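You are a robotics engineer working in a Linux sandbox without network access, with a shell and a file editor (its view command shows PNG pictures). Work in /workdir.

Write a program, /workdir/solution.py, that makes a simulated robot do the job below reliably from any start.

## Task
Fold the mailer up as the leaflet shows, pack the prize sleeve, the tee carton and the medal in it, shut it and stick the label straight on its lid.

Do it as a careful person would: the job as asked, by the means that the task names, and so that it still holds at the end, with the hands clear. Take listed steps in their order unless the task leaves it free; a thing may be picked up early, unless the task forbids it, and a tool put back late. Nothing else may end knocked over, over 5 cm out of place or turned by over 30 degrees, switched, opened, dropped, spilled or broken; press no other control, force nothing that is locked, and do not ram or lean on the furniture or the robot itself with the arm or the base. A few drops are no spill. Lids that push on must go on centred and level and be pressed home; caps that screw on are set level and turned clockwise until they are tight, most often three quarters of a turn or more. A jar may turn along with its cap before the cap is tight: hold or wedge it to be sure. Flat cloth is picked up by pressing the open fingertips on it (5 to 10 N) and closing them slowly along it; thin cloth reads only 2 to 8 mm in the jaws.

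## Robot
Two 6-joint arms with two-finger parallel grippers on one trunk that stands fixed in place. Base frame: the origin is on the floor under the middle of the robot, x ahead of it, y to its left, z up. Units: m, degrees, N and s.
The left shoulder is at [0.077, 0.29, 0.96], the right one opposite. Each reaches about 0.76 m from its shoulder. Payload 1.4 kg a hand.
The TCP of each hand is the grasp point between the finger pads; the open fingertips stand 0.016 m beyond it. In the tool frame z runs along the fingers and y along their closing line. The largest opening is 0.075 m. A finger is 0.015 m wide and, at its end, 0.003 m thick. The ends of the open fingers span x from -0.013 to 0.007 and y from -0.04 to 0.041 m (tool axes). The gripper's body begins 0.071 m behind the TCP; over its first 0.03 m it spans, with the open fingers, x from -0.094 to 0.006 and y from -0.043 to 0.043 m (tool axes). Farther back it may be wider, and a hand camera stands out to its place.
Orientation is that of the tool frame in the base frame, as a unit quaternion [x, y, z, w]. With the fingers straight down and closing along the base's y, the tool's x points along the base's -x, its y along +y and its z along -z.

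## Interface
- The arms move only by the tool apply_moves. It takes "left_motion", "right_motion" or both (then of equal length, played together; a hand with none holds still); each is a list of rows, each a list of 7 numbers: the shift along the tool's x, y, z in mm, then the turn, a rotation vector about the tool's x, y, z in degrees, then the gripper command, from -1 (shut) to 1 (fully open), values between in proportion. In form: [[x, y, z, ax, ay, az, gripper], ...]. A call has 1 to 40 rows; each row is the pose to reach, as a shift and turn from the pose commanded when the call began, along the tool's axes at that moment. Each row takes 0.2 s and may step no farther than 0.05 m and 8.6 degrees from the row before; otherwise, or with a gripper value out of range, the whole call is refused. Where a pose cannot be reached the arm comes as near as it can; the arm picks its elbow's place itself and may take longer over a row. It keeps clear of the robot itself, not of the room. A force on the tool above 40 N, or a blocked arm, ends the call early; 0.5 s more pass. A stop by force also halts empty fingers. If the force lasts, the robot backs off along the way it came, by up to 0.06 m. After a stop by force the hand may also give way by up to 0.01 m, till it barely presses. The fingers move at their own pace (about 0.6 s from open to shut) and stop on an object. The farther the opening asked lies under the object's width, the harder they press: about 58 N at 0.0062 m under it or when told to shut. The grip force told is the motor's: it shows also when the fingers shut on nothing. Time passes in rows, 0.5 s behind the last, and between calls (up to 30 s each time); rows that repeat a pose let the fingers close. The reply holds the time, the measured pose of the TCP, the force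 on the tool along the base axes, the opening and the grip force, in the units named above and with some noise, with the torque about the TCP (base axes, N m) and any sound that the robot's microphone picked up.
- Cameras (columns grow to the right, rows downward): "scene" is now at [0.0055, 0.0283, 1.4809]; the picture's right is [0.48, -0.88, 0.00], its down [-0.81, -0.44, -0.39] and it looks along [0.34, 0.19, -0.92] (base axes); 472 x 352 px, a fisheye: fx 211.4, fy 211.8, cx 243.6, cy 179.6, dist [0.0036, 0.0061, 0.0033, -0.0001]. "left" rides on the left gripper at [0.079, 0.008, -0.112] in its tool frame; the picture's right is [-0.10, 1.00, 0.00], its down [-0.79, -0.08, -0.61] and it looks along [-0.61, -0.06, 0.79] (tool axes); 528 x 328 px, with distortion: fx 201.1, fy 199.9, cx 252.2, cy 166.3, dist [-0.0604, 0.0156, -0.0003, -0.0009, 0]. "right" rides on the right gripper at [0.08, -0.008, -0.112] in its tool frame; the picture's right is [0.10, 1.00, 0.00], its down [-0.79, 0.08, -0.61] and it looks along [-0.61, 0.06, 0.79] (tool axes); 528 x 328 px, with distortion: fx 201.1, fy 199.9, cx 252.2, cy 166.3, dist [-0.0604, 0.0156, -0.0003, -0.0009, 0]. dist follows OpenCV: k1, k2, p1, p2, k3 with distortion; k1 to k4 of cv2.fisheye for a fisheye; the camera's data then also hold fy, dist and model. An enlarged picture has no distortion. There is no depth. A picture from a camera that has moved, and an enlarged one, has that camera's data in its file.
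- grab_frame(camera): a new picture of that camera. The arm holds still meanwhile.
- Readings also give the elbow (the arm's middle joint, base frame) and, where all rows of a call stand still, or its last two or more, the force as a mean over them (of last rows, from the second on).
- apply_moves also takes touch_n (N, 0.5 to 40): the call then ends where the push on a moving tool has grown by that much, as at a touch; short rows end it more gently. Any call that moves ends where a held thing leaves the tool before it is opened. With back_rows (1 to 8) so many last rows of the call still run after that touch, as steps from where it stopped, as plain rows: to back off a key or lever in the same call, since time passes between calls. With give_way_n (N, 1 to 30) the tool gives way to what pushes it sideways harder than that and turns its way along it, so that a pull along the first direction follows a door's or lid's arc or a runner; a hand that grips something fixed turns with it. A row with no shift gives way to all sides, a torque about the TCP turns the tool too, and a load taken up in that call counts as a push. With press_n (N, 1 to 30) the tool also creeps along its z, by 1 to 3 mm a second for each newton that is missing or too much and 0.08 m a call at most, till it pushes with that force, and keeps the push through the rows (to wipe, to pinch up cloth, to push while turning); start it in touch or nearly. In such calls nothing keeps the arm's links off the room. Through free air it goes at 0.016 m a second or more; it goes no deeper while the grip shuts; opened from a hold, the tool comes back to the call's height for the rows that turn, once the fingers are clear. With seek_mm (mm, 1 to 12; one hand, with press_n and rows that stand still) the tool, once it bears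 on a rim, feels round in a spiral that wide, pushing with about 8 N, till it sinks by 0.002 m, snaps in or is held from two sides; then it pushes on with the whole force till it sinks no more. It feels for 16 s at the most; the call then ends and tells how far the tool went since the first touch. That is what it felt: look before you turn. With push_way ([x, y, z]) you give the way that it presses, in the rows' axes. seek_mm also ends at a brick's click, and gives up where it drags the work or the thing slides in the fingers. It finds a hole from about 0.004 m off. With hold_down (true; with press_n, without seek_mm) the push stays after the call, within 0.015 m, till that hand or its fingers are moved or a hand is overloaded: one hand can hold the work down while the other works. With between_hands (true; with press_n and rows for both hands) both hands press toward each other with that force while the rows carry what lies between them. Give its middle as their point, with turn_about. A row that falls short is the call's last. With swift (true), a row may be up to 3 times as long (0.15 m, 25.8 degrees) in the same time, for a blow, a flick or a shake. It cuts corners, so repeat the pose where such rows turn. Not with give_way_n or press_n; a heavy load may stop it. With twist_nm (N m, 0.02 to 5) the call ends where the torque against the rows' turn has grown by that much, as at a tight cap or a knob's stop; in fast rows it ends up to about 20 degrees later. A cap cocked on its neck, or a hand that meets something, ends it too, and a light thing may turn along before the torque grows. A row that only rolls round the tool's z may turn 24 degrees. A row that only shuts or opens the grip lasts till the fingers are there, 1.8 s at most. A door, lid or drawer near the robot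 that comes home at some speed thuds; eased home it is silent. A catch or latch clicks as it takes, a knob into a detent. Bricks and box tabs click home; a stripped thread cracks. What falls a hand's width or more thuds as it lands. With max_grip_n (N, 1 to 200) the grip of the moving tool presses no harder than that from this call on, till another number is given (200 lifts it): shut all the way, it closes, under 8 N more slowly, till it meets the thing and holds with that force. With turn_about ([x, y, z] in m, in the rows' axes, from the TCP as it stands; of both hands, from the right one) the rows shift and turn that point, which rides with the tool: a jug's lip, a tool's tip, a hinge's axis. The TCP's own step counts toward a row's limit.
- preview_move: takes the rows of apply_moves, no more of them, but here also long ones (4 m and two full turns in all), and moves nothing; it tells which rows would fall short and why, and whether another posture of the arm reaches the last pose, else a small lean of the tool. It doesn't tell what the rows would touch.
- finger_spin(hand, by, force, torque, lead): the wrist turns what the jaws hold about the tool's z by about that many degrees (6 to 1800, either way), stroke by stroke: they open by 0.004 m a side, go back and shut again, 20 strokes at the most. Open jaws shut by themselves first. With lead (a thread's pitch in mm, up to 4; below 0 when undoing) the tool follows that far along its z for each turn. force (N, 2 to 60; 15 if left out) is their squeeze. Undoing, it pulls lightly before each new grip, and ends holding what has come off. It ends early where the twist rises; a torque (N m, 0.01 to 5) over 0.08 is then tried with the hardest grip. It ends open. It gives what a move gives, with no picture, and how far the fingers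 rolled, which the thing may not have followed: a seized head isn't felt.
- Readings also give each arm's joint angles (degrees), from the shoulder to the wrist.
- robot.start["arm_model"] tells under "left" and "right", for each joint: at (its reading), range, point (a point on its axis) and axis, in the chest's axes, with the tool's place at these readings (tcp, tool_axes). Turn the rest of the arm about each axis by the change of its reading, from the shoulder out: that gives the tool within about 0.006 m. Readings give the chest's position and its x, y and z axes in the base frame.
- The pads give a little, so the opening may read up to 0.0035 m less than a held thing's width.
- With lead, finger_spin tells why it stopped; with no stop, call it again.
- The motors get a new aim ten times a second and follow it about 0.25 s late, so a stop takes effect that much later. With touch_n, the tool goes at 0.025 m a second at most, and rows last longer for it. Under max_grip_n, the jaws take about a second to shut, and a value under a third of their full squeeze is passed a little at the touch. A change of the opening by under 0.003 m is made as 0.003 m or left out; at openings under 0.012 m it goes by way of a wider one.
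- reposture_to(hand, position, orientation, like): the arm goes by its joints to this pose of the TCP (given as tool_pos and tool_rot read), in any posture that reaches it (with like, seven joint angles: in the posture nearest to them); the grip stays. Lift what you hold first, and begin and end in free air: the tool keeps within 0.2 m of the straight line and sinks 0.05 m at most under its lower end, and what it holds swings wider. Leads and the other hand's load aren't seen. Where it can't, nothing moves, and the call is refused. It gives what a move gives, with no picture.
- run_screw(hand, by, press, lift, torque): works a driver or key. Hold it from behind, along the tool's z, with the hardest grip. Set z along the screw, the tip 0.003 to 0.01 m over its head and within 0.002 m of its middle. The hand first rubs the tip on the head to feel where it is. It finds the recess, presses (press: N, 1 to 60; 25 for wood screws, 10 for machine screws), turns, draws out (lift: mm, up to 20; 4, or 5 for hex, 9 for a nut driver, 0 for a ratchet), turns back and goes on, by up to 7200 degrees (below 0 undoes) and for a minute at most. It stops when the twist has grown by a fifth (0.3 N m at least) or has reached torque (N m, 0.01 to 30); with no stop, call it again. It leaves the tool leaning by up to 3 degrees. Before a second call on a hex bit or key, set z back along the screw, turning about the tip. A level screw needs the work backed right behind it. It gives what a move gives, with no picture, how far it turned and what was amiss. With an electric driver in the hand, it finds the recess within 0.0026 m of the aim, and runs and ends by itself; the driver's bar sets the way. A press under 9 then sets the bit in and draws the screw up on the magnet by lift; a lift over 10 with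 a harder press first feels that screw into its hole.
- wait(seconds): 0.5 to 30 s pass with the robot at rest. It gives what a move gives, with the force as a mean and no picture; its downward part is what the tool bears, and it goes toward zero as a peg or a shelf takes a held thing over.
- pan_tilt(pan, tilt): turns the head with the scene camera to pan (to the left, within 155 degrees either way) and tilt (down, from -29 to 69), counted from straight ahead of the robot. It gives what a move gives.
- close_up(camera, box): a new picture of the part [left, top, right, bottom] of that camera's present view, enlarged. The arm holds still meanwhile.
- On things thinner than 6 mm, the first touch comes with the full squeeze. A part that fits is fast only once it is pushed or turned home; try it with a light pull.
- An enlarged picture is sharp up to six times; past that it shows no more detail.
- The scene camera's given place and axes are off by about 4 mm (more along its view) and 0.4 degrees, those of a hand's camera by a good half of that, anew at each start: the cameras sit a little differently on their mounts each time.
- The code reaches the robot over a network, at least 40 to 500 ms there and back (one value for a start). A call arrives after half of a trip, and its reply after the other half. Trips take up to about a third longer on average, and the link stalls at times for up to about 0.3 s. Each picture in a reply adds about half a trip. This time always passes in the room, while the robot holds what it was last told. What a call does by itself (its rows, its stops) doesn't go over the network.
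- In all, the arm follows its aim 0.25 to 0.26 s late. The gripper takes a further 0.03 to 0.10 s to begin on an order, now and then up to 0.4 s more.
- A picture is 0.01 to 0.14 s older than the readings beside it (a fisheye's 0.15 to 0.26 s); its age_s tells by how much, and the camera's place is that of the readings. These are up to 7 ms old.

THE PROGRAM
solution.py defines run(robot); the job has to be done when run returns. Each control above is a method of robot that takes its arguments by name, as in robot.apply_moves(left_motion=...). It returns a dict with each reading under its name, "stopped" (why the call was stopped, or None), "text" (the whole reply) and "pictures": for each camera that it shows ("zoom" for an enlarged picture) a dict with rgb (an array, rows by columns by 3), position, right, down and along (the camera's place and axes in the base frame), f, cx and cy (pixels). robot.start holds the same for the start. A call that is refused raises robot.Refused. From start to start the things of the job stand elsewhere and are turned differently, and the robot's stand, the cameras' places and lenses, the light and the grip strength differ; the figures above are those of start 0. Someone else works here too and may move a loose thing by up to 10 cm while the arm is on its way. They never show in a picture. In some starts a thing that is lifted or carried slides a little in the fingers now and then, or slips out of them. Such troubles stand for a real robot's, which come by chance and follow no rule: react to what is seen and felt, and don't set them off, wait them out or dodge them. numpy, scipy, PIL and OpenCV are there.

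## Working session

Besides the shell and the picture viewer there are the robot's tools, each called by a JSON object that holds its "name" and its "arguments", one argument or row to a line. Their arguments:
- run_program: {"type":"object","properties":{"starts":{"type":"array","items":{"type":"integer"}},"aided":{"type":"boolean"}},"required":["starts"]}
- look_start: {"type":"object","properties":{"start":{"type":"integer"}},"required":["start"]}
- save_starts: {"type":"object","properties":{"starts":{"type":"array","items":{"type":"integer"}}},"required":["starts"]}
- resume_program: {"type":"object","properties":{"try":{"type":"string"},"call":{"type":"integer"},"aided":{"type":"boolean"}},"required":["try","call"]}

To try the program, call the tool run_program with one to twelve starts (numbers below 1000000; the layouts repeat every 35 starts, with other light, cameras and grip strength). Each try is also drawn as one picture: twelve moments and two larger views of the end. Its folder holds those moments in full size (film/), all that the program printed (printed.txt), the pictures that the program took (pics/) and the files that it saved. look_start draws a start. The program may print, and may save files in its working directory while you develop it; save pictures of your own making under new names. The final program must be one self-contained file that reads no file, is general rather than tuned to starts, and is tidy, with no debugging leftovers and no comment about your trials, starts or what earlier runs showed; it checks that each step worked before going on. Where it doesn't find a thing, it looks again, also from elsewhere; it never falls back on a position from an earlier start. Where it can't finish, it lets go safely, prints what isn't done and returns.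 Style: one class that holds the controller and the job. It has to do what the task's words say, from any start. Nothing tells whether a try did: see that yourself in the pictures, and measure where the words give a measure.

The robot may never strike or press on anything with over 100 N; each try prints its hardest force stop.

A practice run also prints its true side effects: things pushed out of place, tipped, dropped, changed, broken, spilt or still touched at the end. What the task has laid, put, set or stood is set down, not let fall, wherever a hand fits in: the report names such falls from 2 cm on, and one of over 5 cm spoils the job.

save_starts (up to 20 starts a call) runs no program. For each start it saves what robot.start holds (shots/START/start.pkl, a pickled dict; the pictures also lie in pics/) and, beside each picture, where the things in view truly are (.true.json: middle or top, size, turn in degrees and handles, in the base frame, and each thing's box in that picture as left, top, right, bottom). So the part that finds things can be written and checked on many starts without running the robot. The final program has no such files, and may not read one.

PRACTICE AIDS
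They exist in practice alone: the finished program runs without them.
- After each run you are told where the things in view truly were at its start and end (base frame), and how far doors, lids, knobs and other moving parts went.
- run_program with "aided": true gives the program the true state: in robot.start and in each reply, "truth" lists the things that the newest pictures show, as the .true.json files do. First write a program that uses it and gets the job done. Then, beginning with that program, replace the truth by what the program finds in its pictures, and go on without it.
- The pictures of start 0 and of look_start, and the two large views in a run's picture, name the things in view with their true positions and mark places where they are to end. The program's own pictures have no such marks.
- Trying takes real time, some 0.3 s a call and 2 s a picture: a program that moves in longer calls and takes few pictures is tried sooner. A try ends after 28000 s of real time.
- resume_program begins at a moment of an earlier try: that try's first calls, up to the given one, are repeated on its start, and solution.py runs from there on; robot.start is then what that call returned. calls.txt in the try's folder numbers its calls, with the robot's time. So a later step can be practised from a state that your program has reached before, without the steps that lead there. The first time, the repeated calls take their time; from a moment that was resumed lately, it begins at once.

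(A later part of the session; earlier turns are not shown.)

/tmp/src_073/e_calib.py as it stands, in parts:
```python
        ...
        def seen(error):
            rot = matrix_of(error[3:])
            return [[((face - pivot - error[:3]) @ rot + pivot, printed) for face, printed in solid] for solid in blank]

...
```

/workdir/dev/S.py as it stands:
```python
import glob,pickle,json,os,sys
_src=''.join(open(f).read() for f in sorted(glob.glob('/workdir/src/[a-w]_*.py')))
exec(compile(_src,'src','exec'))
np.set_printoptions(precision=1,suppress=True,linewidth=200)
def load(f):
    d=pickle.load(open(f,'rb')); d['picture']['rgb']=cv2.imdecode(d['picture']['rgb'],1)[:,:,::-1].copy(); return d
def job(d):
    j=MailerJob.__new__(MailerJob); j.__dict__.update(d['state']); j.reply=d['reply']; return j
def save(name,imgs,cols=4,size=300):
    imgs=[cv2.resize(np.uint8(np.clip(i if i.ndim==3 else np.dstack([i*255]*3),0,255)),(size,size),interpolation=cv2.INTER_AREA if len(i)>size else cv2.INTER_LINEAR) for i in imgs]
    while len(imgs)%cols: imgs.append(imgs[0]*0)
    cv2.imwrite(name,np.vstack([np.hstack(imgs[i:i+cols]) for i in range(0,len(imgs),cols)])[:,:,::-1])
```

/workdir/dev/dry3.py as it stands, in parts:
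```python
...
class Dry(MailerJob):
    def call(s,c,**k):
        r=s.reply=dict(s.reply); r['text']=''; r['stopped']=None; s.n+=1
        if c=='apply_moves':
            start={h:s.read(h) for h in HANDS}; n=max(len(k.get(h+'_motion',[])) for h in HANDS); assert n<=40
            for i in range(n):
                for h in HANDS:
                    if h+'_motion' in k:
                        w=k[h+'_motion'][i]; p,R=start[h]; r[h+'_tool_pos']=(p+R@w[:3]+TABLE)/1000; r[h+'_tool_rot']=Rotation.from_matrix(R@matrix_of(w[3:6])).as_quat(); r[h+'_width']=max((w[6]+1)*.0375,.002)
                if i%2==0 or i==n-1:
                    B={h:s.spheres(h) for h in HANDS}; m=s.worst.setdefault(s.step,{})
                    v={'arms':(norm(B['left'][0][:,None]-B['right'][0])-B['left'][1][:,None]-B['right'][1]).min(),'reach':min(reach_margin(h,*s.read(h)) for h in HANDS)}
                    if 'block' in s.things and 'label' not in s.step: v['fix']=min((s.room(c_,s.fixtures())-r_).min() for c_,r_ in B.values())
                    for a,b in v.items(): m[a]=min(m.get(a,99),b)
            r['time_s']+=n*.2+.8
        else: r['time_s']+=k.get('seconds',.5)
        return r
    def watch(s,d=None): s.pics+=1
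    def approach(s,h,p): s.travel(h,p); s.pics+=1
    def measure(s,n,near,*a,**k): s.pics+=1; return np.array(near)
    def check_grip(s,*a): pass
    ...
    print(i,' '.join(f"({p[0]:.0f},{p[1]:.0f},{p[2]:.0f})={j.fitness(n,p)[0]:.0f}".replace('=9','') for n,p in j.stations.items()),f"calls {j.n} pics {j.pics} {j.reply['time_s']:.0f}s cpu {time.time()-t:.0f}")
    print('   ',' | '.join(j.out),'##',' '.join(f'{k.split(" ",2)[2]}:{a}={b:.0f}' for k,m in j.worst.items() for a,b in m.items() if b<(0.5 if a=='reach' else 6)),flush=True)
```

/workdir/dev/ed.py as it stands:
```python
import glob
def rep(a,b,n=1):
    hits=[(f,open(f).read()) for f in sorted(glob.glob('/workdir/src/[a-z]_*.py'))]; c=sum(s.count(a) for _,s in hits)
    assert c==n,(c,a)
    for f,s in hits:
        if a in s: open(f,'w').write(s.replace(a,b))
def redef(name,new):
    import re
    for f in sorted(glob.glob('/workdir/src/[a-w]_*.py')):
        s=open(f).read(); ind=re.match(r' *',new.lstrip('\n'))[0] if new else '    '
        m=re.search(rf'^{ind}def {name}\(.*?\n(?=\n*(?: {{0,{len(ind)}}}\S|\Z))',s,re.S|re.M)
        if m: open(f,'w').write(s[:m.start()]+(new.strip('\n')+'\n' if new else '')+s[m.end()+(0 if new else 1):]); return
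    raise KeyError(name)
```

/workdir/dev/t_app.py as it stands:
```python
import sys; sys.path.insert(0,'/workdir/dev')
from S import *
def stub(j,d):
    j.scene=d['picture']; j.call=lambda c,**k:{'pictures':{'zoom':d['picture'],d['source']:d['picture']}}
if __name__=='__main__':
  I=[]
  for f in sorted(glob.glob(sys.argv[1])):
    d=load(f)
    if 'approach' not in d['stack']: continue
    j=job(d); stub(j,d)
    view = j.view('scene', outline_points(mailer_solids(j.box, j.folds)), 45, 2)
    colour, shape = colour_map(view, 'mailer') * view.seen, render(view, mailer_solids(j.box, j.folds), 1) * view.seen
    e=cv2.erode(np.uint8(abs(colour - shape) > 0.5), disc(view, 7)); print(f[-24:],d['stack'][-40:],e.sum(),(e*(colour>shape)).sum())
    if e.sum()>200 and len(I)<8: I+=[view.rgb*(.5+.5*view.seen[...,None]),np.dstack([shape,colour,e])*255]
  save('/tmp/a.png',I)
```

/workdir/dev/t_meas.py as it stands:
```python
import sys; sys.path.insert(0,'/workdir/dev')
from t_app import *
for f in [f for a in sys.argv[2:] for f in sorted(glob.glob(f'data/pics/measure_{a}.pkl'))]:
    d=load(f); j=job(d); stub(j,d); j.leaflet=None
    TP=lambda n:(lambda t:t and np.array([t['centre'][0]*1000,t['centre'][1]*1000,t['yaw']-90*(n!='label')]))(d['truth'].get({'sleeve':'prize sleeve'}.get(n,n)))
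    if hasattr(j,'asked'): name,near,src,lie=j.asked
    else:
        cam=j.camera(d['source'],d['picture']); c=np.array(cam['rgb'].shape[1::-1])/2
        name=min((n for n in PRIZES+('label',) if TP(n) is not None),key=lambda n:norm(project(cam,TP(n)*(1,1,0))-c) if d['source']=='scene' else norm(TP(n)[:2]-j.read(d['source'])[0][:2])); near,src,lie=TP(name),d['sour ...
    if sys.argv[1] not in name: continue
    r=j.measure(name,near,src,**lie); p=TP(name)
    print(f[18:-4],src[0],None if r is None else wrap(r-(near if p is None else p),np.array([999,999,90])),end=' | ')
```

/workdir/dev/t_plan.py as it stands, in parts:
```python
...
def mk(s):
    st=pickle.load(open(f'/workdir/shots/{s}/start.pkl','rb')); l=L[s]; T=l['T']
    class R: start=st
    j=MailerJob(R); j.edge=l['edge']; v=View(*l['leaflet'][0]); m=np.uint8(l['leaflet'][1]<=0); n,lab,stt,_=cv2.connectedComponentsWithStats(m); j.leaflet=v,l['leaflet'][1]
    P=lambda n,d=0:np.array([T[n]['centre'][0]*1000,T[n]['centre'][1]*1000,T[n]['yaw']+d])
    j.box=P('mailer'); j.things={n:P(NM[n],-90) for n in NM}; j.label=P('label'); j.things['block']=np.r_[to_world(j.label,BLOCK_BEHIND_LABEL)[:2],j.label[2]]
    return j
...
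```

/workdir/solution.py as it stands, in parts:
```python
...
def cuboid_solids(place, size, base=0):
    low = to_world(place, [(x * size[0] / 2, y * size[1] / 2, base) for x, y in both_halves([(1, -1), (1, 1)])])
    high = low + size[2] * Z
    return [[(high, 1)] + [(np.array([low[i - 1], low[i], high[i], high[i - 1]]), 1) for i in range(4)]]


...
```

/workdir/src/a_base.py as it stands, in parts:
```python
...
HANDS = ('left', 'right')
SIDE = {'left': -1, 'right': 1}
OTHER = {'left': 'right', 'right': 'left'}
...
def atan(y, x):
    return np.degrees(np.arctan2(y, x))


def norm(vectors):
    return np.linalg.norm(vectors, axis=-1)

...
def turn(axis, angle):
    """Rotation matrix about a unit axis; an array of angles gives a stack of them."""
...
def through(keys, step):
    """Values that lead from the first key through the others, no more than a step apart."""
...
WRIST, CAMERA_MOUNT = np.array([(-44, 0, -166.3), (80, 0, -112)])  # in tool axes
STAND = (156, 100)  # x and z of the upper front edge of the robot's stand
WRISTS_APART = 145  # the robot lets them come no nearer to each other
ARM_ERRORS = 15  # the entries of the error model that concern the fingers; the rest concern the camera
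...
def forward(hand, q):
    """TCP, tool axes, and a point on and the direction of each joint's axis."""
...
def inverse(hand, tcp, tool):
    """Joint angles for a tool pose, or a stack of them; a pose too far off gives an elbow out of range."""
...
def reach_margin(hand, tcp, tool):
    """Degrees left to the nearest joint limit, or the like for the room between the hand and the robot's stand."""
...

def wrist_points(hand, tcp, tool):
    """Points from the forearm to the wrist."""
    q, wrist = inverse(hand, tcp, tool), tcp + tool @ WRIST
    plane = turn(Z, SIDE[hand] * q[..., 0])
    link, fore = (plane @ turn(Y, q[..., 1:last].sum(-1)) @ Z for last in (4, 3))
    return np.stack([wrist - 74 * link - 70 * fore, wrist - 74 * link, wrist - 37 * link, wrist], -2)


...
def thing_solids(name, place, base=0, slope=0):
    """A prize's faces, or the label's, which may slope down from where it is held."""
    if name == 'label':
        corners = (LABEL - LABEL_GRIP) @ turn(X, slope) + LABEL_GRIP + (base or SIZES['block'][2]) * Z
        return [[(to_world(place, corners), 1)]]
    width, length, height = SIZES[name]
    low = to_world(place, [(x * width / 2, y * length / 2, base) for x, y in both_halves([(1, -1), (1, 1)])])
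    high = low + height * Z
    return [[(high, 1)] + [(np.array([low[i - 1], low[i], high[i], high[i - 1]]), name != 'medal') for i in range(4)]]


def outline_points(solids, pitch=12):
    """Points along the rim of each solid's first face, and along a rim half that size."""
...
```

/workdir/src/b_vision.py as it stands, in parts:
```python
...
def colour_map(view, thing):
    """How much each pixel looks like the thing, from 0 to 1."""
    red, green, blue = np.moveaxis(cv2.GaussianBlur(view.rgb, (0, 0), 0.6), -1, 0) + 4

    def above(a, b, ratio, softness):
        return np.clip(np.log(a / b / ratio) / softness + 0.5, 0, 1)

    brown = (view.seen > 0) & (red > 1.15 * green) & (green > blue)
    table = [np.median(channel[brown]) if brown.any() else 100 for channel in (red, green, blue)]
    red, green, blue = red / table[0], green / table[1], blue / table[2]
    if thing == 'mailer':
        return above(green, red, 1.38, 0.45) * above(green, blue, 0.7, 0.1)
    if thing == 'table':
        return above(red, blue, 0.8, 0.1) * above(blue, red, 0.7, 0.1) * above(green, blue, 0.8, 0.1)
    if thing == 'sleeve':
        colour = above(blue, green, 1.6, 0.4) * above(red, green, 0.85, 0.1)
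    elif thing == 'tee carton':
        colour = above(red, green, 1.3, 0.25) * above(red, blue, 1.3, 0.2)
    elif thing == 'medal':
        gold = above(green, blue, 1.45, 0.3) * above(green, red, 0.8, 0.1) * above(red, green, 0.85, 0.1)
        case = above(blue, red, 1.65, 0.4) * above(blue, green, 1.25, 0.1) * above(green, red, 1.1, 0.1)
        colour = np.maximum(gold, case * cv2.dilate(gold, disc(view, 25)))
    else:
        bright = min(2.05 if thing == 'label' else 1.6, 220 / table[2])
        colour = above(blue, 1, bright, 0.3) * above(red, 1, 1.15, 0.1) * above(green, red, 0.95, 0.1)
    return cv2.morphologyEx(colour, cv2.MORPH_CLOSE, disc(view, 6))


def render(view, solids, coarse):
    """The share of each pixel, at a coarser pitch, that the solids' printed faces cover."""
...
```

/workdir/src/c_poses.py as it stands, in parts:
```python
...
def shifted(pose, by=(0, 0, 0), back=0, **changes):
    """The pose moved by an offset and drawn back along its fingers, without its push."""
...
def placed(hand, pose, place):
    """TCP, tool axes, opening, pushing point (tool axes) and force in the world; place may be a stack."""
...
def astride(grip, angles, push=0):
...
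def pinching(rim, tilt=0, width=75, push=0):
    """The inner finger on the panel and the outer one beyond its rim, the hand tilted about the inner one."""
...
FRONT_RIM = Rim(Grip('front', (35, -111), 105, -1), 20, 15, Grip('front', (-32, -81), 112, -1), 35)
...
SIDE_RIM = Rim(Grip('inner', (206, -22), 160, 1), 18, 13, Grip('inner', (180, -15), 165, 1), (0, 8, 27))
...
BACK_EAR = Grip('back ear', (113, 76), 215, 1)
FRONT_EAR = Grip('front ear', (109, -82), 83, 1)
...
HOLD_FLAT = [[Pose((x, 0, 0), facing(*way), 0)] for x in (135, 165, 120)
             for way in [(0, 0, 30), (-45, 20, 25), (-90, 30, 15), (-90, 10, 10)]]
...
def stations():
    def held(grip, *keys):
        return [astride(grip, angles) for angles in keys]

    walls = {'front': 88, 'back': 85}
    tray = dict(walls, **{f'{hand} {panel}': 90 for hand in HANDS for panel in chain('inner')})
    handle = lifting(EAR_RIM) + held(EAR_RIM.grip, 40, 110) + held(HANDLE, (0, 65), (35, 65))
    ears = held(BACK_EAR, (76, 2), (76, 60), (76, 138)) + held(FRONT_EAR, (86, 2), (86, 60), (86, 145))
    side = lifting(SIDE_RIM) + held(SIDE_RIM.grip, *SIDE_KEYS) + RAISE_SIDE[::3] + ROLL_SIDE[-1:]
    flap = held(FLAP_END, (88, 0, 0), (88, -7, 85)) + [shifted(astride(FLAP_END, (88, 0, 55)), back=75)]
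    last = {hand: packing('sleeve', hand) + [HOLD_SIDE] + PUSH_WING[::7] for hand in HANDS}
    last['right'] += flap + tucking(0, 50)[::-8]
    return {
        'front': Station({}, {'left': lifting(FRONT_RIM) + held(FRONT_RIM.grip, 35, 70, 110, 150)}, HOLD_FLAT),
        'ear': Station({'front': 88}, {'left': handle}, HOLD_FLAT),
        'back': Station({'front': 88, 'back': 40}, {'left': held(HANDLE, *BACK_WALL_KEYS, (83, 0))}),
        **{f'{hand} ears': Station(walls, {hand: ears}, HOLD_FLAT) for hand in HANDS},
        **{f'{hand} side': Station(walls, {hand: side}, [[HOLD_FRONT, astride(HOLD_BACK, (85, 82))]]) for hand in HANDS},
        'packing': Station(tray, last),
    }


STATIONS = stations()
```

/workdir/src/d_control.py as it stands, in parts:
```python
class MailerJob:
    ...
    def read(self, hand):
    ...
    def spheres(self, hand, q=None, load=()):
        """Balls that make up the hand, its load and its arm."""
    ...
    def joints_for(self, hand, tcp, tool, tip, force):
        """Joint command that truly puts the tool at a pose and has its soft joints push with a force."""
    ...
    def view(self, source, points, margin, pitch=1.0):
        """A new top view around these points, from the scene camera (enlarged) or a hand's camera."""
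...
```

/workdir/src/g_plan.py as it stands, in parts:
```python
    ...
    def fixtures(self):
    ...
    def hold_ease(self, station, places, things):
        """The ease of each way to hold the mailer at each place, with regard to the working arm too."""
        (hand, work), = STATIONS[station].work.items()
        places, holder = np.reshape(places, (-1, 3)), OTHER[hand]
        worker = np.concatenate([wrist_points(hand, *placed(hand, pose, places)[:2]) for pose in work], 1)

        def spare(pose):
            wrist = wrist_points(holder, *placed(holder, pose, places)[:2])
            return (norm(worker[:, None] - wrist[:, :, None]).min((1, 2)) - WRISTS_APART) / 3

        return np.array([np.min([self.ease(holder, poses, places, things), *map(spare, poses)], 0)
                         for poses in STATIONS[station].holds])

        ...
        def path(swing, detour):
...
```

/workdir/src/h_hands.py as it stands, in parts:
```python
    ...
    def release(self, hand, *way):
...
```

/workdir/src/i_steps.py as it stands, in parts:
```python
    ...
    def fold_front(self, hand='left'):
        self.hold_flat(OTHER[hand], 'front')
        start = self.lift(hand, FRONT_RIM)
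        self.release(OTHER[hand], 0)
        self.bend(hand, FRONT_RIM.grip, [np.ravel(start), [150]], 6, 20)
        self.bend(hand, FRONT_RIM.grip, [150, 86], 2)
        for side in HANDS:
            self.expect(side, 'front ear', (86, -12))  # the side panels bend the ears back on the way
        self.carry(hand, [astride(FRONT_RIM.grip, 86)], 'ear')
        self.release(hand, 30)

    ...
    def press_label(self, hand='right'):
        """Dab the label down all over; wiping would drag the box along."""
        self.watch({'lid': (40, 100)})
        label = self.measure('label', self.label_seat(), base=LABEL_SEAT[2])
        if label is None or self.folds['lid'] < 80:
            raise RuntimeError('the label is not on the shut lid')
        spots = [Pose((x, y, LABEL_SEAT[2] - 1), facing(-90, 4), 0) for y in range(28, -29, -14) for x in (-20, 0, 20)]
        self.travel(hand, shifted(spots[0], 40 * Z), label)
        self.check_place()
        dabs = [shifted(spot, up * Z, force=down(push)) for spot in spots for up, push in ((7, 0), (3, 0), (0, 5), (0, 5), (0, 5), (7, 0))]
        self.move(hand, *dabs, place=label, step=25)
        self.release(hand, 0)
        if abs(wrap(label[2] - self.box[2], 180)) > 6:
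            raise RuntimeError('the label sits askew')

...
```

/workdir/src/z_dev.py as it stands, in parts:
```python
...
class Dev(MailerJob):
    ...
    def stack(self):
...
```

```bash
cd /workdir; grep -h "measure medal" runs/073_start{7,12,3}/log.txt | head -3;  grep -h -m1 "watch" runs/073_start{7,12,3}/log.txt; cat > /tmp/p.py <<'E'
import sys; sys.path.insert(0,'/workdir/dev')
from t_app import *
I=[]
for f in ['073_0_0073','073_7_0015','073_12_0015']:
    d=load(f'data/pics/measure_{f}.pkl'); j=job(d); stub(j,d); j.leaflet=None; t=d['truth']['medal']; near=np.array([t['centre'][0]*1000,t['centre'][1]*1000,t['yaw']])
    v=j.view(d['source'],outline_points(thing_solids('medal',near)),50); I+=[v.rgb*(.5+.5*v.seen[...,None]),np.dstack([render(v,thing_solids('medal',near),1),colour_map(v,'medal'),0*v.seen])*255]
save('/tmp/a.png',I,6,200)
E
python3 /tmp/p.py
```

```text
[15 12s] measure medal scene [ 353.9 -380.6  -53.5] err [-6.1  3.4 -0.5]
[15 12s] measure medal scene [ 350.  -203.8  -82. ] err [-5.   5.2 -0. ]
[15 13s] measure medal scene [ 249.4 -306.8  -64.6] err [-0.6  8.2 -0.6]
[8 12s] watch [381.6 -99.6 -99.4] m0.80 err [-2.4  0.4 -0.4] tilt 0 F=4(0)
[8 12s] watch [380.1  59.7 -90.8] m0.82 err [-3.9  3.7  0.2] tilt 0 
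[8 13s] watch [352.7 -39.8 -67.8] m0.81 err [-0.3  5.2  0.2] tilt 0 
```

View /tmp/a.png

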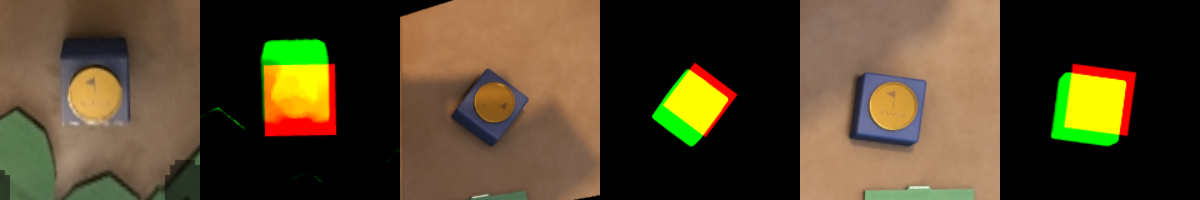

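```bash
cd /workdir; python3 - <<'E'
import sys; sys.path.insert(0,'/workdir/dev')
from ed import *
rep("name != 'medal') for i","1) for i")
rep("case = above(blue, red, 1.65, 0.4) * above(blue, green, 1.25, 0.1) * above(green, red, 1.1, 0.1)","case = above(blue, red, 1.5, 0.3) * above(blue, green, 1.18, 0.1) * above(green, red, 1.08, 0.1)")
E
python3 dev/t_meas.py medal '073*' '070_0*'; echo; sed -i 's/def approach(s,h,p): s.travel(h,p); s.pics+=1/def check_place(s): s.pics+=1\n    def seated(s,n): return n not in s.things/; s/def measure(s,n,near,\*a,\*\*k): s.pics+=1; return np.array(near)/def measure(s,n,near,*a,**k): s.pics+=1; return None if k.get("base")==60 and "laying" in s.step else np.array(near)/' dev/dry3.py; (python3 dev/dry3.py 0 3 17 > /tmp/o1 2>&1 & python3 dev/dry3.py 21 28 33 > /tmp/o2 2>&1; wait; cat /tmp/o1 /tmp/o2)
```

```text
073_0_0015 s [-4.9 -4.3 -0. ] | 073_0_0070 s [-4.9 -4.3 -0.1] | 073_0_0073 r [-3.1 -1.9 -0.6] | 073_0_0078 s [-4.9 -4.3 -0.1] | 073_0_0081 r [-3.7 -1.2 -0.5] | 073_0_0086 s [-4.9 -4.2 -0.1] | 073_0_0089 r [-3.1 -1.8 -0.6] | 073_12_0015 s [-5.1  5.3 -0. ] | 073_21_0015 s [ 6.5 -4.4  0.7] | 073_3_0015 s [-0.6  8.1 -0.6] | 073_7_0015 s [-5.7  2.9 -0.9] | 070_0_0015 s [-4.8 -4.3 -0.1] | 
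0 (420,60,-42) (420,60,-42) (420,60,-90) (420,60,-90) (405,40,-78) (390,60,-84)=2 (390,60,-84)=2 (390,60,-84) calls 298 pics 104 941s cpu 43
    front:tee e9 l30 ->(380,420) gap30 | front:med e9 l30 ->(480,-300) gap34 | front:sle e9 l45 ->(620,320) gap43 ## front wall:arms=-32 left side wall:reach=-10 right side wall:reach=-3 label on:arms=-6
3 (405,40,-42) (405,40,-42) (405,80,-90) (405,80,-90) (360,40,-72) (390,100,-84)=2 (390,100,-84)=1 (390,100,-84) calls 288 pics 100 896s cpu 40
    front:med e8 l0 ->(340,-440) gap163 | front:tee e9 l30 ->(340,460) gap30 | front:sle e9 l30 ->(620,340) gap60 ## front wall:arms=-32 front wall:reach=-1 front wall:fix=-8 right ears:fix=-13 left side wall:reach=-10 right side wall:reach=-2 right side wall:fix=-3 right wing:fix=-3 label on:arms=-10
17 (405,160,-42) (405,160,-42) (405,80,-90) (405,80,-90) (345,-60,-84) (375,20,-90)=2 (375,20,-90)=2 (375,20,-90) calls 279 pics 96 879s cpu 30
    front:med e9 l30 ->(520,-280) gap43 | front:sle e9 l30 ->(560,460) gap33 ## front wall:reach=-3 front wall:fix=-3 left side wall:reach=-10 right side wall:reach=-10 label on:arms=-9
21 (450,80,-42) (435,100,-42)=8 (435,60,-90) (435,60,-90) (435,0,-84) (435,0,-84)=1 (435,0,-84)=2 (435,0,-84) calls 284 pics 98 895s cpu 35
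    front:sle e9 l30 ->(620,360) gap36 | front:tee e5 l30 ->(500,420) gap37 ## front wall:arms=-23 left side wall:reach=-1 label on:arms=-4
28 (435,100,-42)=6 (435,100,-42) (420,60,-90) (420,60,-90) (405,-40,-84) (405,-40,-84)=0 (405,-40,-84)=2 (405,-40,-84) calls 288 pics 100 900s cpu 34
    front:tee e9 l30 ->(520,400) gap35 | front:med e9 l30 ->(580,-280) gap43 | front:sle e8 l58 ->(620,460) gap105 ## front wall:arms=-19 front wall:fix=-5 back ear:fix=-5 left side wall:reach=-8 right side wall:reach=-1 label on:arms=-7
33 (420,100,-48) (420,100,-48) (435,100,-84) (435,100,-84) (390,80,-72) (390,100,-84)=2 (390,140,-66)=2 (390,120,-84) calls 299 pics 104 925s cpu 39
    front:med e6 l58 ->(380,-400) gap170 | front:tee e9 l15 ->(360,460) gap29 | front:sle e9 l30 ->(600,360) gap35 ## right ears:fix=-9 left side wall:reach=-10 label on:arms=-10
```

```bash
cd /workdir; python3 - <<'E'
s=open('dev/dry3.py').read()
s=s.replace("m=s.worst.setdefault(s.step,{})","m=s.worst.setdefault('x x '+s.step.split(' ',2)[2][:9]+'>'+'>'.join(f.name for f in traceback.extract_stack() if f.filename=='src' and f.name not in ('send','fold','stage','clear_way') and 'fold_' not in f.name)+':'+''.join(h[0] for h in HANDS if h+'_motion' in k),{})")
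open('dev/dry3.py','w').write(s)
E
(python3 dev/dry3.py 3 17 > /tmp/o1 2>&1 & python3 dev/dry3.py 28 33 > /tmp/o2 2>&1; wait; cat /tmp/o1 /tmp/o2 | grep -o "##.*")
```

```text
## front wal>hold_flat>approach>travel:r:fix=-0 front wal>hold_flat>move:r:fix=1 front wal>lift>pinch>move:l:reach=-1 front wal>lift>approach>travel:l:arms=-32 front wal>lift>move:l:arms=-30 front wal>release>draw_off:r:fix=-8 right ear>take>approach>travel:r:fix=-13 right ear>take>move:r:fix=-12 right ear>take>clamp>move:r:fix=-1 left side>lift>pinch>move:l:reach=-10 right sid>lift>pinch>move:r:reach=-2 right sid>lift>move:r:fix=-3 right win>move:r:fix=-3 label on>lay_label>move:r:arms=-10
## front wal>hold_flat>push:lr:fix=-3 front wal>lift>pinch>move:l:reach=-3 left side>lift>pinch>move:l:reach=-10 right sid>lift>pinch>move:r:reach=-10 label on>lay_label>move:r:arms=-9 label on>lay_label>move:l:arms=5
## front wal>hold_flat>move:r:fix=-5 front wal>lift>pinch>approach>travel:l:fix=-5 front wal>lift>pinch>move:l:fix=-5 front wal>lift>pinch>park>travel:l:fix=-5 front wal>lift>approach>travel:l:arms=-19 front wal>lift>approach>travel:l:fix=-5 front wal>lift>move:l:arms=-15 front wal>lift>move:l:fix=-5 front wal>lift>clamp>move:l:fix=-5 front wal>release>draw_off:r:fix=3 back ear>hold_flat>move:r:fix=-5 back ear>lift>pinch>approach>travel:l:fix=-5 back ear>lift>pinch>move:l:fix=-5 back ear>lift>pinch>park>travel:l:fix=-5 back ear>lift>approach>travel:l:fix=-5 back ear>lift>move:l:fix=-5 back ear>lift>clamp>move:l:fix=-5 back ear>bend>move:l:fix=-5 back ear>release>draw_off:l:fix=-5 back ear>release>park>travel:l:fix=-5 back ear>release>draw_off:r:fix=3 left side>lift>pinch>move:l:reach=-8 right sid>lift>pinch>move:r:reach=-1 label on>lay_label>move:l:arms=-7
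## right ear>bend>move:r:fix=-9 left side>lift>pinch>move:l:reach=-10 label on>lay_label>move:r:arms=-10
```

```bash
cd /workdir; cat > /tmp/p.py <<'E'
import sys; sys.path.insert(0,'/workdir/dev')
from t_plan import *
j=mk(3)
for place in [(390,100,-84),(375,20,-90),(405,-40,-84)]:
  for h in HANDS:
    print(place,h,[round(float(reach_margin(h,*forward(h,j.joints_for(h,*[placed(h,pinching(SIDE_RIM,t,60,18),place)[i] for i in (0,1,3,4)]))[:2]))) for t in (0,15,30)])
for s,place in [(3,(405,40,-42)),(0,(420,60,-42)),(12,(420,100,-48)),(12,(420,60,-48)),(7,(420,-20,-48)),(21,(465,20,-42))]:
    j=mk(s); E=j.hold_ease('front',place,j.fixtures())[:,0]; print(place,E.round())
    for k in {0,int(E.argmax())}:
      hp=HOLD_FLAT[k][0]; B=j.spheres('right',inverse('right',*placed('right',hp,place)[:2])); o=[]
      for p in STATIONS['front'].work['left'][:5]:
        A=j.spheres('left',inverse('left',*placed('left',p,place)[:2])); D=norm(A[0][:,None]-B[0])-A[1][:,None]-B[1]; i,m=np.unravel_index(D.argmin(),D.shape); o.append((round(D.min()),int(i),int(m)))
      print('  ',k,o)
E
python3 /tmp/p.py
```

```text
(390, 100, -84) left [3, 7, 12]
(390, 100, -84) right [16, 18, 20]
(375, 20, -90) left [4, 7, 11]
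(375, 20, -90) right [4, 8, 11]
(405, -40, -84) left [9, 13, 18]
(405, -40, -84) right [20, 21, 22]
(405, 40, -42) [-15.   9.   6.   6. -27.  -3.  -2.  -9. -15.   5.   2.   1.]
   0 [(51, 38, 33), (58, 16, 17), (-61, 39, 31), (-54, 38, 31), (-50, 37, 31)]
   1 [(60, 17, 15), (59, 17, 17), (-24, 37, 31), (4, 37, 30), (14, 37, 30)]
(420, 60, -42) [-32.   9.   6. -16. -44.   9.   9. -26. -27.   5.   2. -12.]
   0 [(45, 17, 17), (46, 16, 16), (-48, 38, 31), (-58, 37, 31), (-52, 37, 31)]
   5 [(87, 17, 15), (87, 17, 15), (-26, 37, 31), (-7, 36, 31), (2, 36, 31)]
(420, 100, -48) [-27.   9.   9. -17. -35.  -1.   9. -23. -23.   8.   7. -14.]
   0 [(55, 17, 17), (57, 16, 16), (-8, 38, 32), (-1, 36, 32), (1, 36, 32)]
   1 [(60, 17, 15), (59, 17, 17), (24, 37, 33), (57, 35, 31), (61, 9, 15)]
(420, 60, -48) [-15.   8.   9.   6. -24.  -4.   9. -10. -11.   8.   6.   1.]
   0 [(62, 17, 17), (59, 16, 17), (-27, 37, 31), (-17, 37, 31), (-11, 37, 31)]
   2 [(70, 17, 14), (57, 17, 15), (28, 36, 32), (61, 36, 30), (58, 9, 14)]
(420, -20, -48) [ -1.   1.   7.   6.  -9. -10.   9.   9.   0.   7.   3.   1.]
   0 [(59, 36, 33), (63, 16, 17), (-54, 38, 31), (-34, 37, 30), (-24, 37, 30)]
   6 [(97, 17, 14), (86, 17, 15), (-9, 38, 30), (19, 37, 30), (29, 37, 30)]
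(465, 20, -42) [-58. -12.   3. -37. -72. -26.   9. -49. -51.  -2.  -1. -32.]
   0 [(13, 17, 16), (26, 16, 16), (-70, 16, 33), (-89, 39, 32), (-89, 39, 32)]
   6 [(78, 36, 34), (86, 17, 15), (-44, 38, 32), (-17, 37, 31), (-7, 37, 31)]
```

```bash
cd /workdir; cat > /tmp/p.py <<'E'
import sys; sys.path.insert(0,'/workdir/dev')
from S import *
for f in sorted(glob.glob('runs/07[03]*/p_*.pkl')):
    d=pickle.load(open(f,'rb'))
    if not d['stack'].startswith('fold_front>lift>approach'): continue
    j=job(d); P={}
    for h in HANDS:
        t,R,pv,_=forward(h,inverse(h,*j.read(h))); K=[pv[1],pv[2],pv[3],pv[4],t]; P[h]=np.array([np.linspace(a,b,11) for a,b in zip(K,K[1:])])
    D=norm(P['left'][:,None,:,None]-P['right'][None,:,None]); print(f[5:-4],j.box.round(),D.min((2,3))[1:3,:3].round().tolist(),'upper at',np.unravel_index(D[1,0].argmin(),(11,11))[1])
E
python3 /tmp/p.py; grep -n "meet\|block" runs/073_start21/log.txt | cut -c1-200 | head -4
```

```text
070_start12/p_0110 [423.  62. -51.] [[146.0, 148.0, 267.0], [146.0, 148.0, 260.0]] upper at 9
070_start7/p_0121 [405. -42. -56.] [[109.0, 155.0, 274.0], [109.0, 155.0, 268.0]] upper at 6
070_start7/p_0134 [406. -42. -56.] [[109.0, 155.0, 271.0], [109.0, 155.0, 266.0]] upper at 6
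070_start7/p_0154 [413. -37. -57.] [[123.0, 165.0, 275.0], [123.0, 165.0, 268.0]] upper at 6
070_start7/p_0167 [413. -37. -57.] [[121.0, 163.0, 274.0], [121.0, 163.0, 268.0]] upper at 6
073_start12/p_0110 [421.  61. -51.] [[143.0, 145.0, 267.0], [143.0, 145.0, 260.0]] upper at 9
073_start7/p_0121 [422. -23. -49.] [[99.0, 122.0, 241.0], [99.0, 122.0, 234.0]] upper at 7
32:[129 316s]   ! fold_front>lift>approach>travel left hand out of reach, approached as far as the arm can: row 19 (row 19: the arm would meet the other arm; short by 0.011 m and 1.0 degrees)
33:[130 317s]   ! fold_front>lift>approach>travel left hand out of reach, approached as far as the arm can: row 1 (row 1: the arm would meet the other arm; short by 0.047 m and 4.0 degrees)
34:[131 318s]   ! fold_front>lift>approach>travel left hand out of reach, approached as far as the arm can: row 1 (row 1: the arm would meet the other arm; short by 0.03 m and 3.0 degrees)
35:[131 318s]   ! fold_front>lift>approach>travel right hand out of reach, approached as far as the arm can: row 1 (row 1: the arm would meet the other arm; short by 0.026 m and 3.0 degrees)
```

```bash
cd /workdir; cat > /tmp/e.py <<'E'
import sys; sys.path.insert(0,'/workdir/dev')
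from ed import *
redef('wrist_points','''
def arm_points(hand, tcp, tool):
    """Points from the middle of the upper arm to the wrist."""
    q, wrist = inverse(hand, tcp, tool), tcp + tool @ WRIST
    links = np.stack([turn(Z, SIDE[hand] * q[..., 0]) @ turn(Y, q[..., 1:last].sum(-1) - crank) @ Z
                      for last, crank in ((2, 0), (3, atan(60, 245)), (4, 0))], -2)
    lengths = [(130, 252, 74), (65, 252, 74), (0, 252, 74), (0, 160, 74), (0, 70, 74), (0, 0, 74), (0, 0, 37), (0, 0, 0)]
    return wrist[..., None, :] - lengths @ links
''')
rep("WRISTS_APART = 145  # the robot lets them come no nearer to each other","ARM_GUARD = np.array([20, 25, 35, 35, 55, 70, 73, 73])  # radii round arm_points that the robot keeps off the other arm's")
rep('''np.concatenate([wrist_points(hand, *placed(hand, pose, places)[:2]) for pose in work], 1)''','''np.array([arm_points(hand, *placed(hand, pose, places)[:2]) for pose in work])''')
rep('''            wrist = wrist_points(holder, *placed(holder, pose, places)[:2])
            return (norm(worker[:, None] - wrist[:, :, None]).min((1, 2)) - WRISTS_APART) / 3
''','''            apart = norm(worker[:, :, None] - arm_points(holder, *placed(holder, pose, places)[:2])[:, :, None])
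            return (apart - ARM_GUARD - ARM_GUARD[:, None]).min((0, 2, 3)) / 3
''')
rep('''    def held(grip, *keys):
        return [astride(grip, angles) for angles in keys]
''','''    def held(grip, *keys):
        return [astride(grip, angles) for angles in [keys[0], *through(keys, 42)]]
''')
rep('''    ears = held(BACK_EAR, (76, 2), (76, 60), (76, 138)) + held(FRONT_EAR, (86, 2), (86, 60), (86, 145))
''','''    ears = held(BACK_EAR, (76, 2), (76, 138)) + held(FRONT_EAR, (86, 2), (86, 145))
    ears.append(shifted(ears[0], back=32))
''')
rep("held(FRONT_RIM.grip, 35, 70, 110, 150)","held(FRONT_RIM.grip, 35, 150)")
rep("self.release(OTHER[hand], 0)","self.release(OTHER[hand], 0, 0, 70)",4)
rep("        self.release(hand, 0)\n","        self.release(hand, 0, 0, 70)\n")
E
python3 /tmp/e.py; sed -i "s/if b<(0.5 if a=='reach' else 6)/if b<(0.5 if a=='reach' else 2) and 'pinch' not in k/" dev/dry3.py; (python3 dev/dry3.py 3 21 0 > /tmp/o1 2>&1 & python3 dev/dry3.py 20 28 33 > /tmp/o2 2>&1; wait; cat /tmp/o1 /tmp/o2 | sed 's/   front:.*##/ ##/')
```

```text
3 (420,100,-48) (420,100,-48) (405,80,-90) (405,80,-90) (360,40,-72) (390,100,-84)=2 (390,100,-84)=1 (390,100,-84) calls 288 pics 100 894s cpu 58
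  ## right ear>take>approach>travel:r:fix=-13 right ear>take>move:r:fix=-12 right ear>take>clamp>move:r:fix=-1 right sid>lift>move:r:fix=-3 right win>move:r:fix=-3 label on>lay_label>move:r:arms=-10
21 (435,100,-42)=5 (435,100,-42)=8 (435,60,-90) (435,60,-90) (435,0,-84) (435,0,-84)=0 (435,0,-84)=2 (435,0,-84) calls 284 pics 98 896s cpu 50
  ## front wal>lift>approach>travel:l:arms=-8 front wal>lift>move:l:arms=-6 label on>lay_label>move:r:arms=-4
0 (405,80,-42) (405,80,-42) (420,60,-90) (420,60,-90) (405,40,-78) (390,60,-84)=2 (390,60,-84)=1 (390,60,-84) calls 298 pics 104 938s cpu 53
  ## front wal>lift>approach>travel:l:arms=2 label on>lay_label>move:r:arms=-6
20 (405,80,-42) (405,80,-42) (405,80,-90) (405,80,-90) (375,80,-72) (390,140,-78)=1 (390,140,-78)=1 (390,120,-84) calls 285 pics 98 898s cpu 56
  ## front wal>lift>approach>travel:l:arms=2 right sid>lift>move:r:fix=-5 label on>lay_label>travel:l:arms=-2 label on>lay_label>move:l:arms=-3
28 (435,140,-42)=8 (435,140,-42) (420,60,-90) (420,60,-90) (405,-40,-84) (405,-40,-84)=-0 (405,-40,-84)=2 (405,-40,-84) calls 288 pics 100 899s cpu 52
  ## front wal>lift>approach>travel:l:arms=-12 front wal>lift>move:l:arms=-9 label on>lay_label>move:l:arms=-7
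33 (420,100,-48) (420,100,-48) (435,100,-84) (435,100,-84) (375,80,-72) (375,100,-84)=2 (375,140,-66)=2 (390,120,-84) calls 299 pics 104 923s cpu 54
  ## right ear>bend>move:r:fix=-4 label on>lay_label>move:r:arms=-10
```

```bash
cd /workdir; dev/mk tries=5
```

```text
(no output)
```

{"name": "run_program", "arguments": {
  "starts": [0,3,7,12,21,28,17,33,10,19,26,5],
  "aided": true
}}

```text
start 0: the program ran to its end; ended at 1072 s after 439 calls; force stops 1, the hardest at 40 N; side effects: none; picture: runs/074_start0/film.png
truly, at the start (base frame, m): mailer middle [0.488, -0.029, 0.741], turned 128.0 degrees; prize sleeve middle [0.713, 0.239, 0.761], turned 170.0 degrees; mailer inside top [0.485, -0.032, 0.743], turned 128.0 degrees; tee carton middle [0.38, 0.276, 0.749], turned 98.0 degrees; medal middle [0.486, -0.264, 0.749], turned 179.0 degrees; label middle [0.644, -0.265, 0.804], turned -62.0 degrees; mailer right inner wall middle [0.38, 0.108, 0.741], turned to -0.0 degrees (shut 90.0, open 0.0); mailer right wall top middle [0.399, 0.083, 0.741], turned to -0.0 degrees (shut 90.0, open 0.0); mailer right outer wall middle [0.419, 0.058, 0.741], turned to -0.0 degrees (shut 90.0, open 0.0); mailer right back ear middle [0.366, 0.003, 0.741], turned to 0.0 degrees (shut 90.0, open 0.0); mailer right lid wing middle [0.31, -0.052, 0.741], turned to 0.0 degrees (shut 90.0, open 0.0); mailer right front ear middle [0.485, 0.097, 0.741], turned to -0.0 degrees (shut 90.0, open 0.0); mailer back wall middle [0.427, -0.078, 0.741], turned to -0.0 degrees (shut 90.0, open 0.0); mailer lid middle [0.368, -0.125, 0.741], turned to -0.0 degrees (shut 90.0, open 0.0); mailer front wall middle [0.549, 0.019, 0.741], turned to 0.0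 degrees (shut 90.0, open 0.0); mailer tuck flap middle [0.311, -0.169, 0.741], turned to -0.0 degrees (shut 90.0, open 0.0)
truly, at the end (base frame, m): mailer middle [0.384, 0.07, 0.741], turned -82.0 degrees; prize sleeve middle [0.622, 0.327, 0.761], turned 150.0 degrees; mailer inside top [0.387, 0.071, 0.743], turned -82.0 degrees; tee carton middle [0.376, 0.424, 0.749], turned 151.0 degrees; medal middle [0.457, -0.297, 0.749], turned 120.0 degrees; label middle [0.644, -0.265, 0.804], turned -62.0 degrees; mailer left lid wing middle [0.421, 0.169, 0.846], turned to -2.1 degrees (shut 90.0, open 0.0); mailer left wall top middle [0.372, 0.15, 0.799], turned to 84.1 degrees (shut 90.0, open 0.0); mailer left front ear middle [0.344, 0.145, 0.769], turned to 89.4 degrees (shut 90.0, open 0.0); mailer left outer wall middle [0.371, 0.153, 0.77], turned to 89.5 degrees (shut 90.0, open 0.0); mailer left inner wall middle [0.372, 0.146, 0.772], turned to 95.2 degrees (shut 90.0, open 0.0); mailer tuck flap middle [0.435, 0.078, 0.918], turned to 0.1 degrees (shut 90.0, open 0.0)
truly, parts that move: mailer right inner wall turns from 90 (shut) to 0 (open) degrees: -0 at the start, -0 to 56.9 on the way, 24.3 at the end; mailer right wall top turns from 90 (shut) to 0 (open) degrees: -0 at the start, -0.2 to 98 on the way, 62.8 at the end; mailer right outer wall turns from 90 (shut) to 0 (open) degrees: -0 at the start, -0.7 to 90.4 on the way, 63.1 at the end; mailer right back ear turns from 90 (shut) to 0 (open) degrees: 0 at the start, -1.3 to 137.1 on the way, 101.9 at the end; mailer right lid wing turns from 90 (shut) to 0 (open) degrees: 0 at the start, 0 to 0.8 on the way, 0.7 at the end; mailer right front ear turns from 90 (shut) to 0 (open) degrees: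 -0 at the start, -25.2 to 144.3 on the way, 85 at the end; mailer back wall turns from 90 (shut) to 0 (open) degrees: -0 at the start, -0 to 137.3 on the way, 89.4 at the end; mailer lid turns from 90 (shut) to 0 (open) degrees: -0 at the start, -5.7 to 0.1 on the way, -0.5 at the end
retry 148 folding the front wall : the mailer could not be slid into place
retry 183 folding the front wall : a move was cut short (out of reach)
retry 399 folding the right side wall : a move was cut short (stopped in row 15 (left hand): the force on the tool passe
retry 419 folding the right side wall : the right hand holds 0.0 mm instead of 9 mm
retry 439 folding the right side wall : the right hand holds 0.0 mm instead of 9 mm
halt at 9

start 3: the program ran to its end; ended at 1029 s after 413 calls; force stops 1, the hardest at 40 N; side effects: none; picture: runs/074_start3/film.png
truly, at the start (base frame, m): mailer middle [0.353, -0.045, 0.741], turned -68.0 degrees; prize sleeve middle [0.523, 0.247, 0.761], turned -86.0 degrees; mailer inside top [0.357, -0.043, 0.743], turned -68.0 degrees; tee carton middle [0.343, 0.263, 0.749], turned 36.0 degrees; medal middle [0.25, -0.315, 0.749], turned -64.0 degrees; label middle [0.401, -0.306, 0.804], turned -83.0 degrees; mailer left inner wall middle [0.287, 0.117, 0.741], turned to -0.0 degrees (shut 90.0, open 0.0); mailer left wall top middle [0.299, 0.088, 0.741], turned to -0.0 degrees (shut 90.0, open 0.0); mailer right front ear middle [0.321, -0.167, 0.741], turned to -0.0 degrees (shut 90.0, open 0.0); mailer left outer wall middle [0.311, 0.059, 0.741], turned to -0.0 degrees (shut 90.0, open 0.0); mailer right wall top middle [0.407, -0.178, 0.741], turned to -0.0 degrees (shut 90.0, open 0.0); mailer left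 back ear middle [0.385, 0.078, 0.741], turned to 0.0 degrees (shut 90.0, open 0.0); mailer right outer wall middle [0.395, -0.148, 0.741], turned to -0.0 degrees (shut 90.0, open 0.0); mailer right inner wall middle [0.419, -0.207, 0.741], turned to -0.0 degrees (shut 90.0, open 0.0); label block middle [0.429, -0.303, 0.772], turned -83.0 degrees; mailer left front ear middle [0.244, 0.02, 0.741], turned to -0.0 degrees (shut 90.0, open 0.0)
truly, at the end (base frame, m): mailer middle [0.377, 0.116, 0.741], turned -83.0 degrees; prize sleeve middle [0.576, 0.377, 0.761], turned -30.0 degrees; mailer inside top [0.381, 0.117, 0.743], turned -83.0 degrees; tee carton middle [0.336, 0.475, 0.749], turned 30.0 degrees; medal middle [0.25, -0.315, 0.749], turned -64.0 degrees; label middle [0.401, -0.306, 0.804], turned -83.0 degrees; mailer left lid wing middle [0.415, 0.215, 0.846], turned to -1.9 degrees (shut 90.0, open 0.0); label block middle [0.429, -0.303, 0.772], turned -83.0 degrees; mailer left wall top middle [0.367, 0.196, 0.799], turned to 77.8 degrees (shut 90.0, open 0.0); mailer left front ear middle [0.338, 0.192, 0.769], turned to 89.4 degrees (shut 90.0, open 0.0); mailer left outer wall middle [0.366, 0.199, 0.77], turned to 89.6 degrees (shut 90.0, open 0.0); mailer left inner wall middle [0.367, 0.192, 0.772], turned to 101.3 degrees (shut 90.0, open 0.0); mailer left back ear middle [0.394, 0.199, 0.769], turned to 89.4 degrees (shut 90.0, open 0.0); mailer tuck flap middle [0.427, 0.123, 0.918], turned to -0.0 degrees (shut 90.0, open 0.0); mailer lid middle [0.426, 0.123, 0.846], turned to -0.7 degrees (shut 90.0, open 0.0); mailer front wall middle [0.327, 0.11, 0.77], turned to 88.2 degrees (shut 90.0, open 0.0)
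truly, parts that move: mailer left inner wall turns from 90 (shut) to 0 (open) degrees: -0 at the start, -0 to 109.5 on the way, 101.3 at the end; mailer left wall top turns from 90 (shut) to 0 (open) degrees: -0 at the start, -0.3 to 98 on the way, 77.8 at the end; mailer right front ear turns from 90 (shut) to 0 (open) degrees: -0 at the start, -23.7 to 144.5 on the way, 84.1 at the end; mailer left outer wall turns from 90 (shut) to 0 (open) degrees: -0 at the start, -2.2 to 90.5 on the way, 89.6 at the end; mailer right wall top turns from 90 (shut) to 0 (open) degrees: -0 at the start, -0.2 to 82.4 on the way, 73.2 at the end; mailer left back ear turns from 90 (shut) to 0 (open) degrees: 0 at the start, -1.5 to 137.4 on the way, 89.4 at the end; mailer right outer wall turns from 90 (shut) to 0 (open) degrees: -0 at the start, -2.4 to 90.5 on the way, 77.2 at the end; mailer right inner wall turns from 90 (shut) to 0 (open) degrees: -0 at the start, -0.2 to 90.2 on the way, 46.2 at the end
retry 280 folding the left side wall : a move was cut short (out of reach)
retry 377 folding the right side wall : a move was cut short (stopped in row 2 (left hand): the force on the tool passed
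retry 397 folding the right side wall : the right hand holds 0.0 mm instead of 9 mm
retry 405 folding the right side wall : the left hand holds 0.0 mm instead of 2.7 mm
retry 413 folding the right side wall : the left hand holds 0.0 mm instead of 2.7 mm
halt at 9

start 7: the program ran to its end; ended at 1173 s after 479 calls; force stops 0; side effects: none; picture: runs/074_start7/film.png
truly, at the start (base frame, m): mailer middle [0.384, -0.1, 0.741], turned -99.0 degrees; prize sleeve middle [0.421, 0.264, 0.761], turned 2.0 degrees; mailer inside top [0.388, -0.101, 0.743], turned -99.0 degrees; tee carton middle [0.637, 0.115, 0.749], turned -128.0 degrees; medal middle [0.36, -0.384, 0.749], turned -53.0 degrees; label middle [0.59, -0.313, 0.804], turned -78.0 degrees; mailer right outer wall middle [0.367, -0.211, 0.741], turned to -0.0 degrees (shut 90.0, open 0.0); mailer right wall top middle [0.362, -0.242, 0.741], turned to -0.0 degrees (shut 90.0, open 0.0); mailer right front ear middle [0.294, -0.188, 0.741], turned to -0.0 degrees (shut 90.0, open 0.0); mailer right inner wall middle [0.357, -0.273, 0.741], turned to -0.0 degrees (shut 90.0, open 0.0); mailer right back ear middle [0.444, -0.212, 0.741], turned to 0.0 degrees (shut 90.0, open 0.0); mailer front wall middle [0.308, -0.088, 0.741], turned to 0.0 degrees (shut 90.0, open 0.0); mailer back wall middle [0.461, -0.112, 0.741], turned to -0.0 degrees (shut 90.0, open 0.0); mailer right lid wing middle [0.522, -0.215, 0.741], turned to 0.0 degrees (shut 90.0, open 0.0); mailer lid middle [0.536, -0.124, 0.741], turned to -0.0 degrees (shut 90.0, open 0.0); mailer left front ear middle [0.325, 0.012, 0.741], turned to -0.0 degrees (shut 90.0, open 0.0)
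truly, at the end (base frame, m): mailer middle [0.395, 0.069, 0.741], turned -84.0 degrees; prize sleeve middle [0.395, 0.102, 0.764], turned 6.0 degrees; mailer inside top [0.399, 0.069, 0.743], turned -84.0 degrees; tee carton middle [0.403, 0.042, 0.752], turned -174.0 degrees; medal middle [0.403, 0.043, 0.77], turned 6.0 degrees; label middle [0.59, -0.313, 0.804], turned -78.0 degrees; mailer left lid wing middle [0.416, 0.144, 0.846], turned to 88.3 degrees (shut 90.0, open 0.0); mailer left wall top middle [0.387, 0.149, 0.799], turned to 85.5 degrees (shut 90.0, open 0.0); mailer left front ear middle [0.36, 0.146, 0.769], turned to 89.4 degrees (shut 90.0, open 0.0); mailer left outer wall middle [0.387, 0.152, 0.77], turned to 89.5 degrees (shut 90.0, open 0.0); mailer left inner wall middle [0.388, 0.145, 0.771], turned to 93.8 degrees (shut 90.0, open 0.0); mailer tuck flap middle [0.443, 0.074, 0.918], turned to 0.2 degrees (shut 90.0, open 0.0)
truly, parts that move: mailer right outer wall turns from 90 (shut) to 0 (open) degrees: -0 at the start, -1.2 to 90.5 on the way, 89.5 at the end; mailer right wall top turns from 90 (shut) to 0 (open) degrees: -0 at the start, -0.2 to 97.8 on the way, 82.3 at the end; mailer right front ear turns from 90 (shut) to 0 (open) degrees: -0 at the start, -25.6 to 145 on the way, 89.4 at the end; mailer right inner wall turns from 90 (shut) to 0 (open) degrees: -0 at the start, -0.1 to 101.4 on the way, 96.9 at the end; mailer right back ear turns from 90 (shut) to 0 (open) degrees: 0 at the start, -1.3 to 137.6 on the way, 89.4 at the end; mailer front wall turns from 90 (shut) to 0 (open) degrees: 0 at the start, 0 to 147.3 on the way, 89.5 at the end; mailer back wall turns from 90 (shut) to 0 (open) degrees: -0 at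 the start, -0 to 137.4 on the way, 90 at the end; mailer right lid wing turns from 90 (shut) to 0 (open) degrees: 0 at the start, 0 to 69.4 on the way, 27.5 at the end
retry 348 packing the sleeve : the sleeve is gripped off its middle
retry 359 packing the sleeve : the sleeve is gripped off its middle
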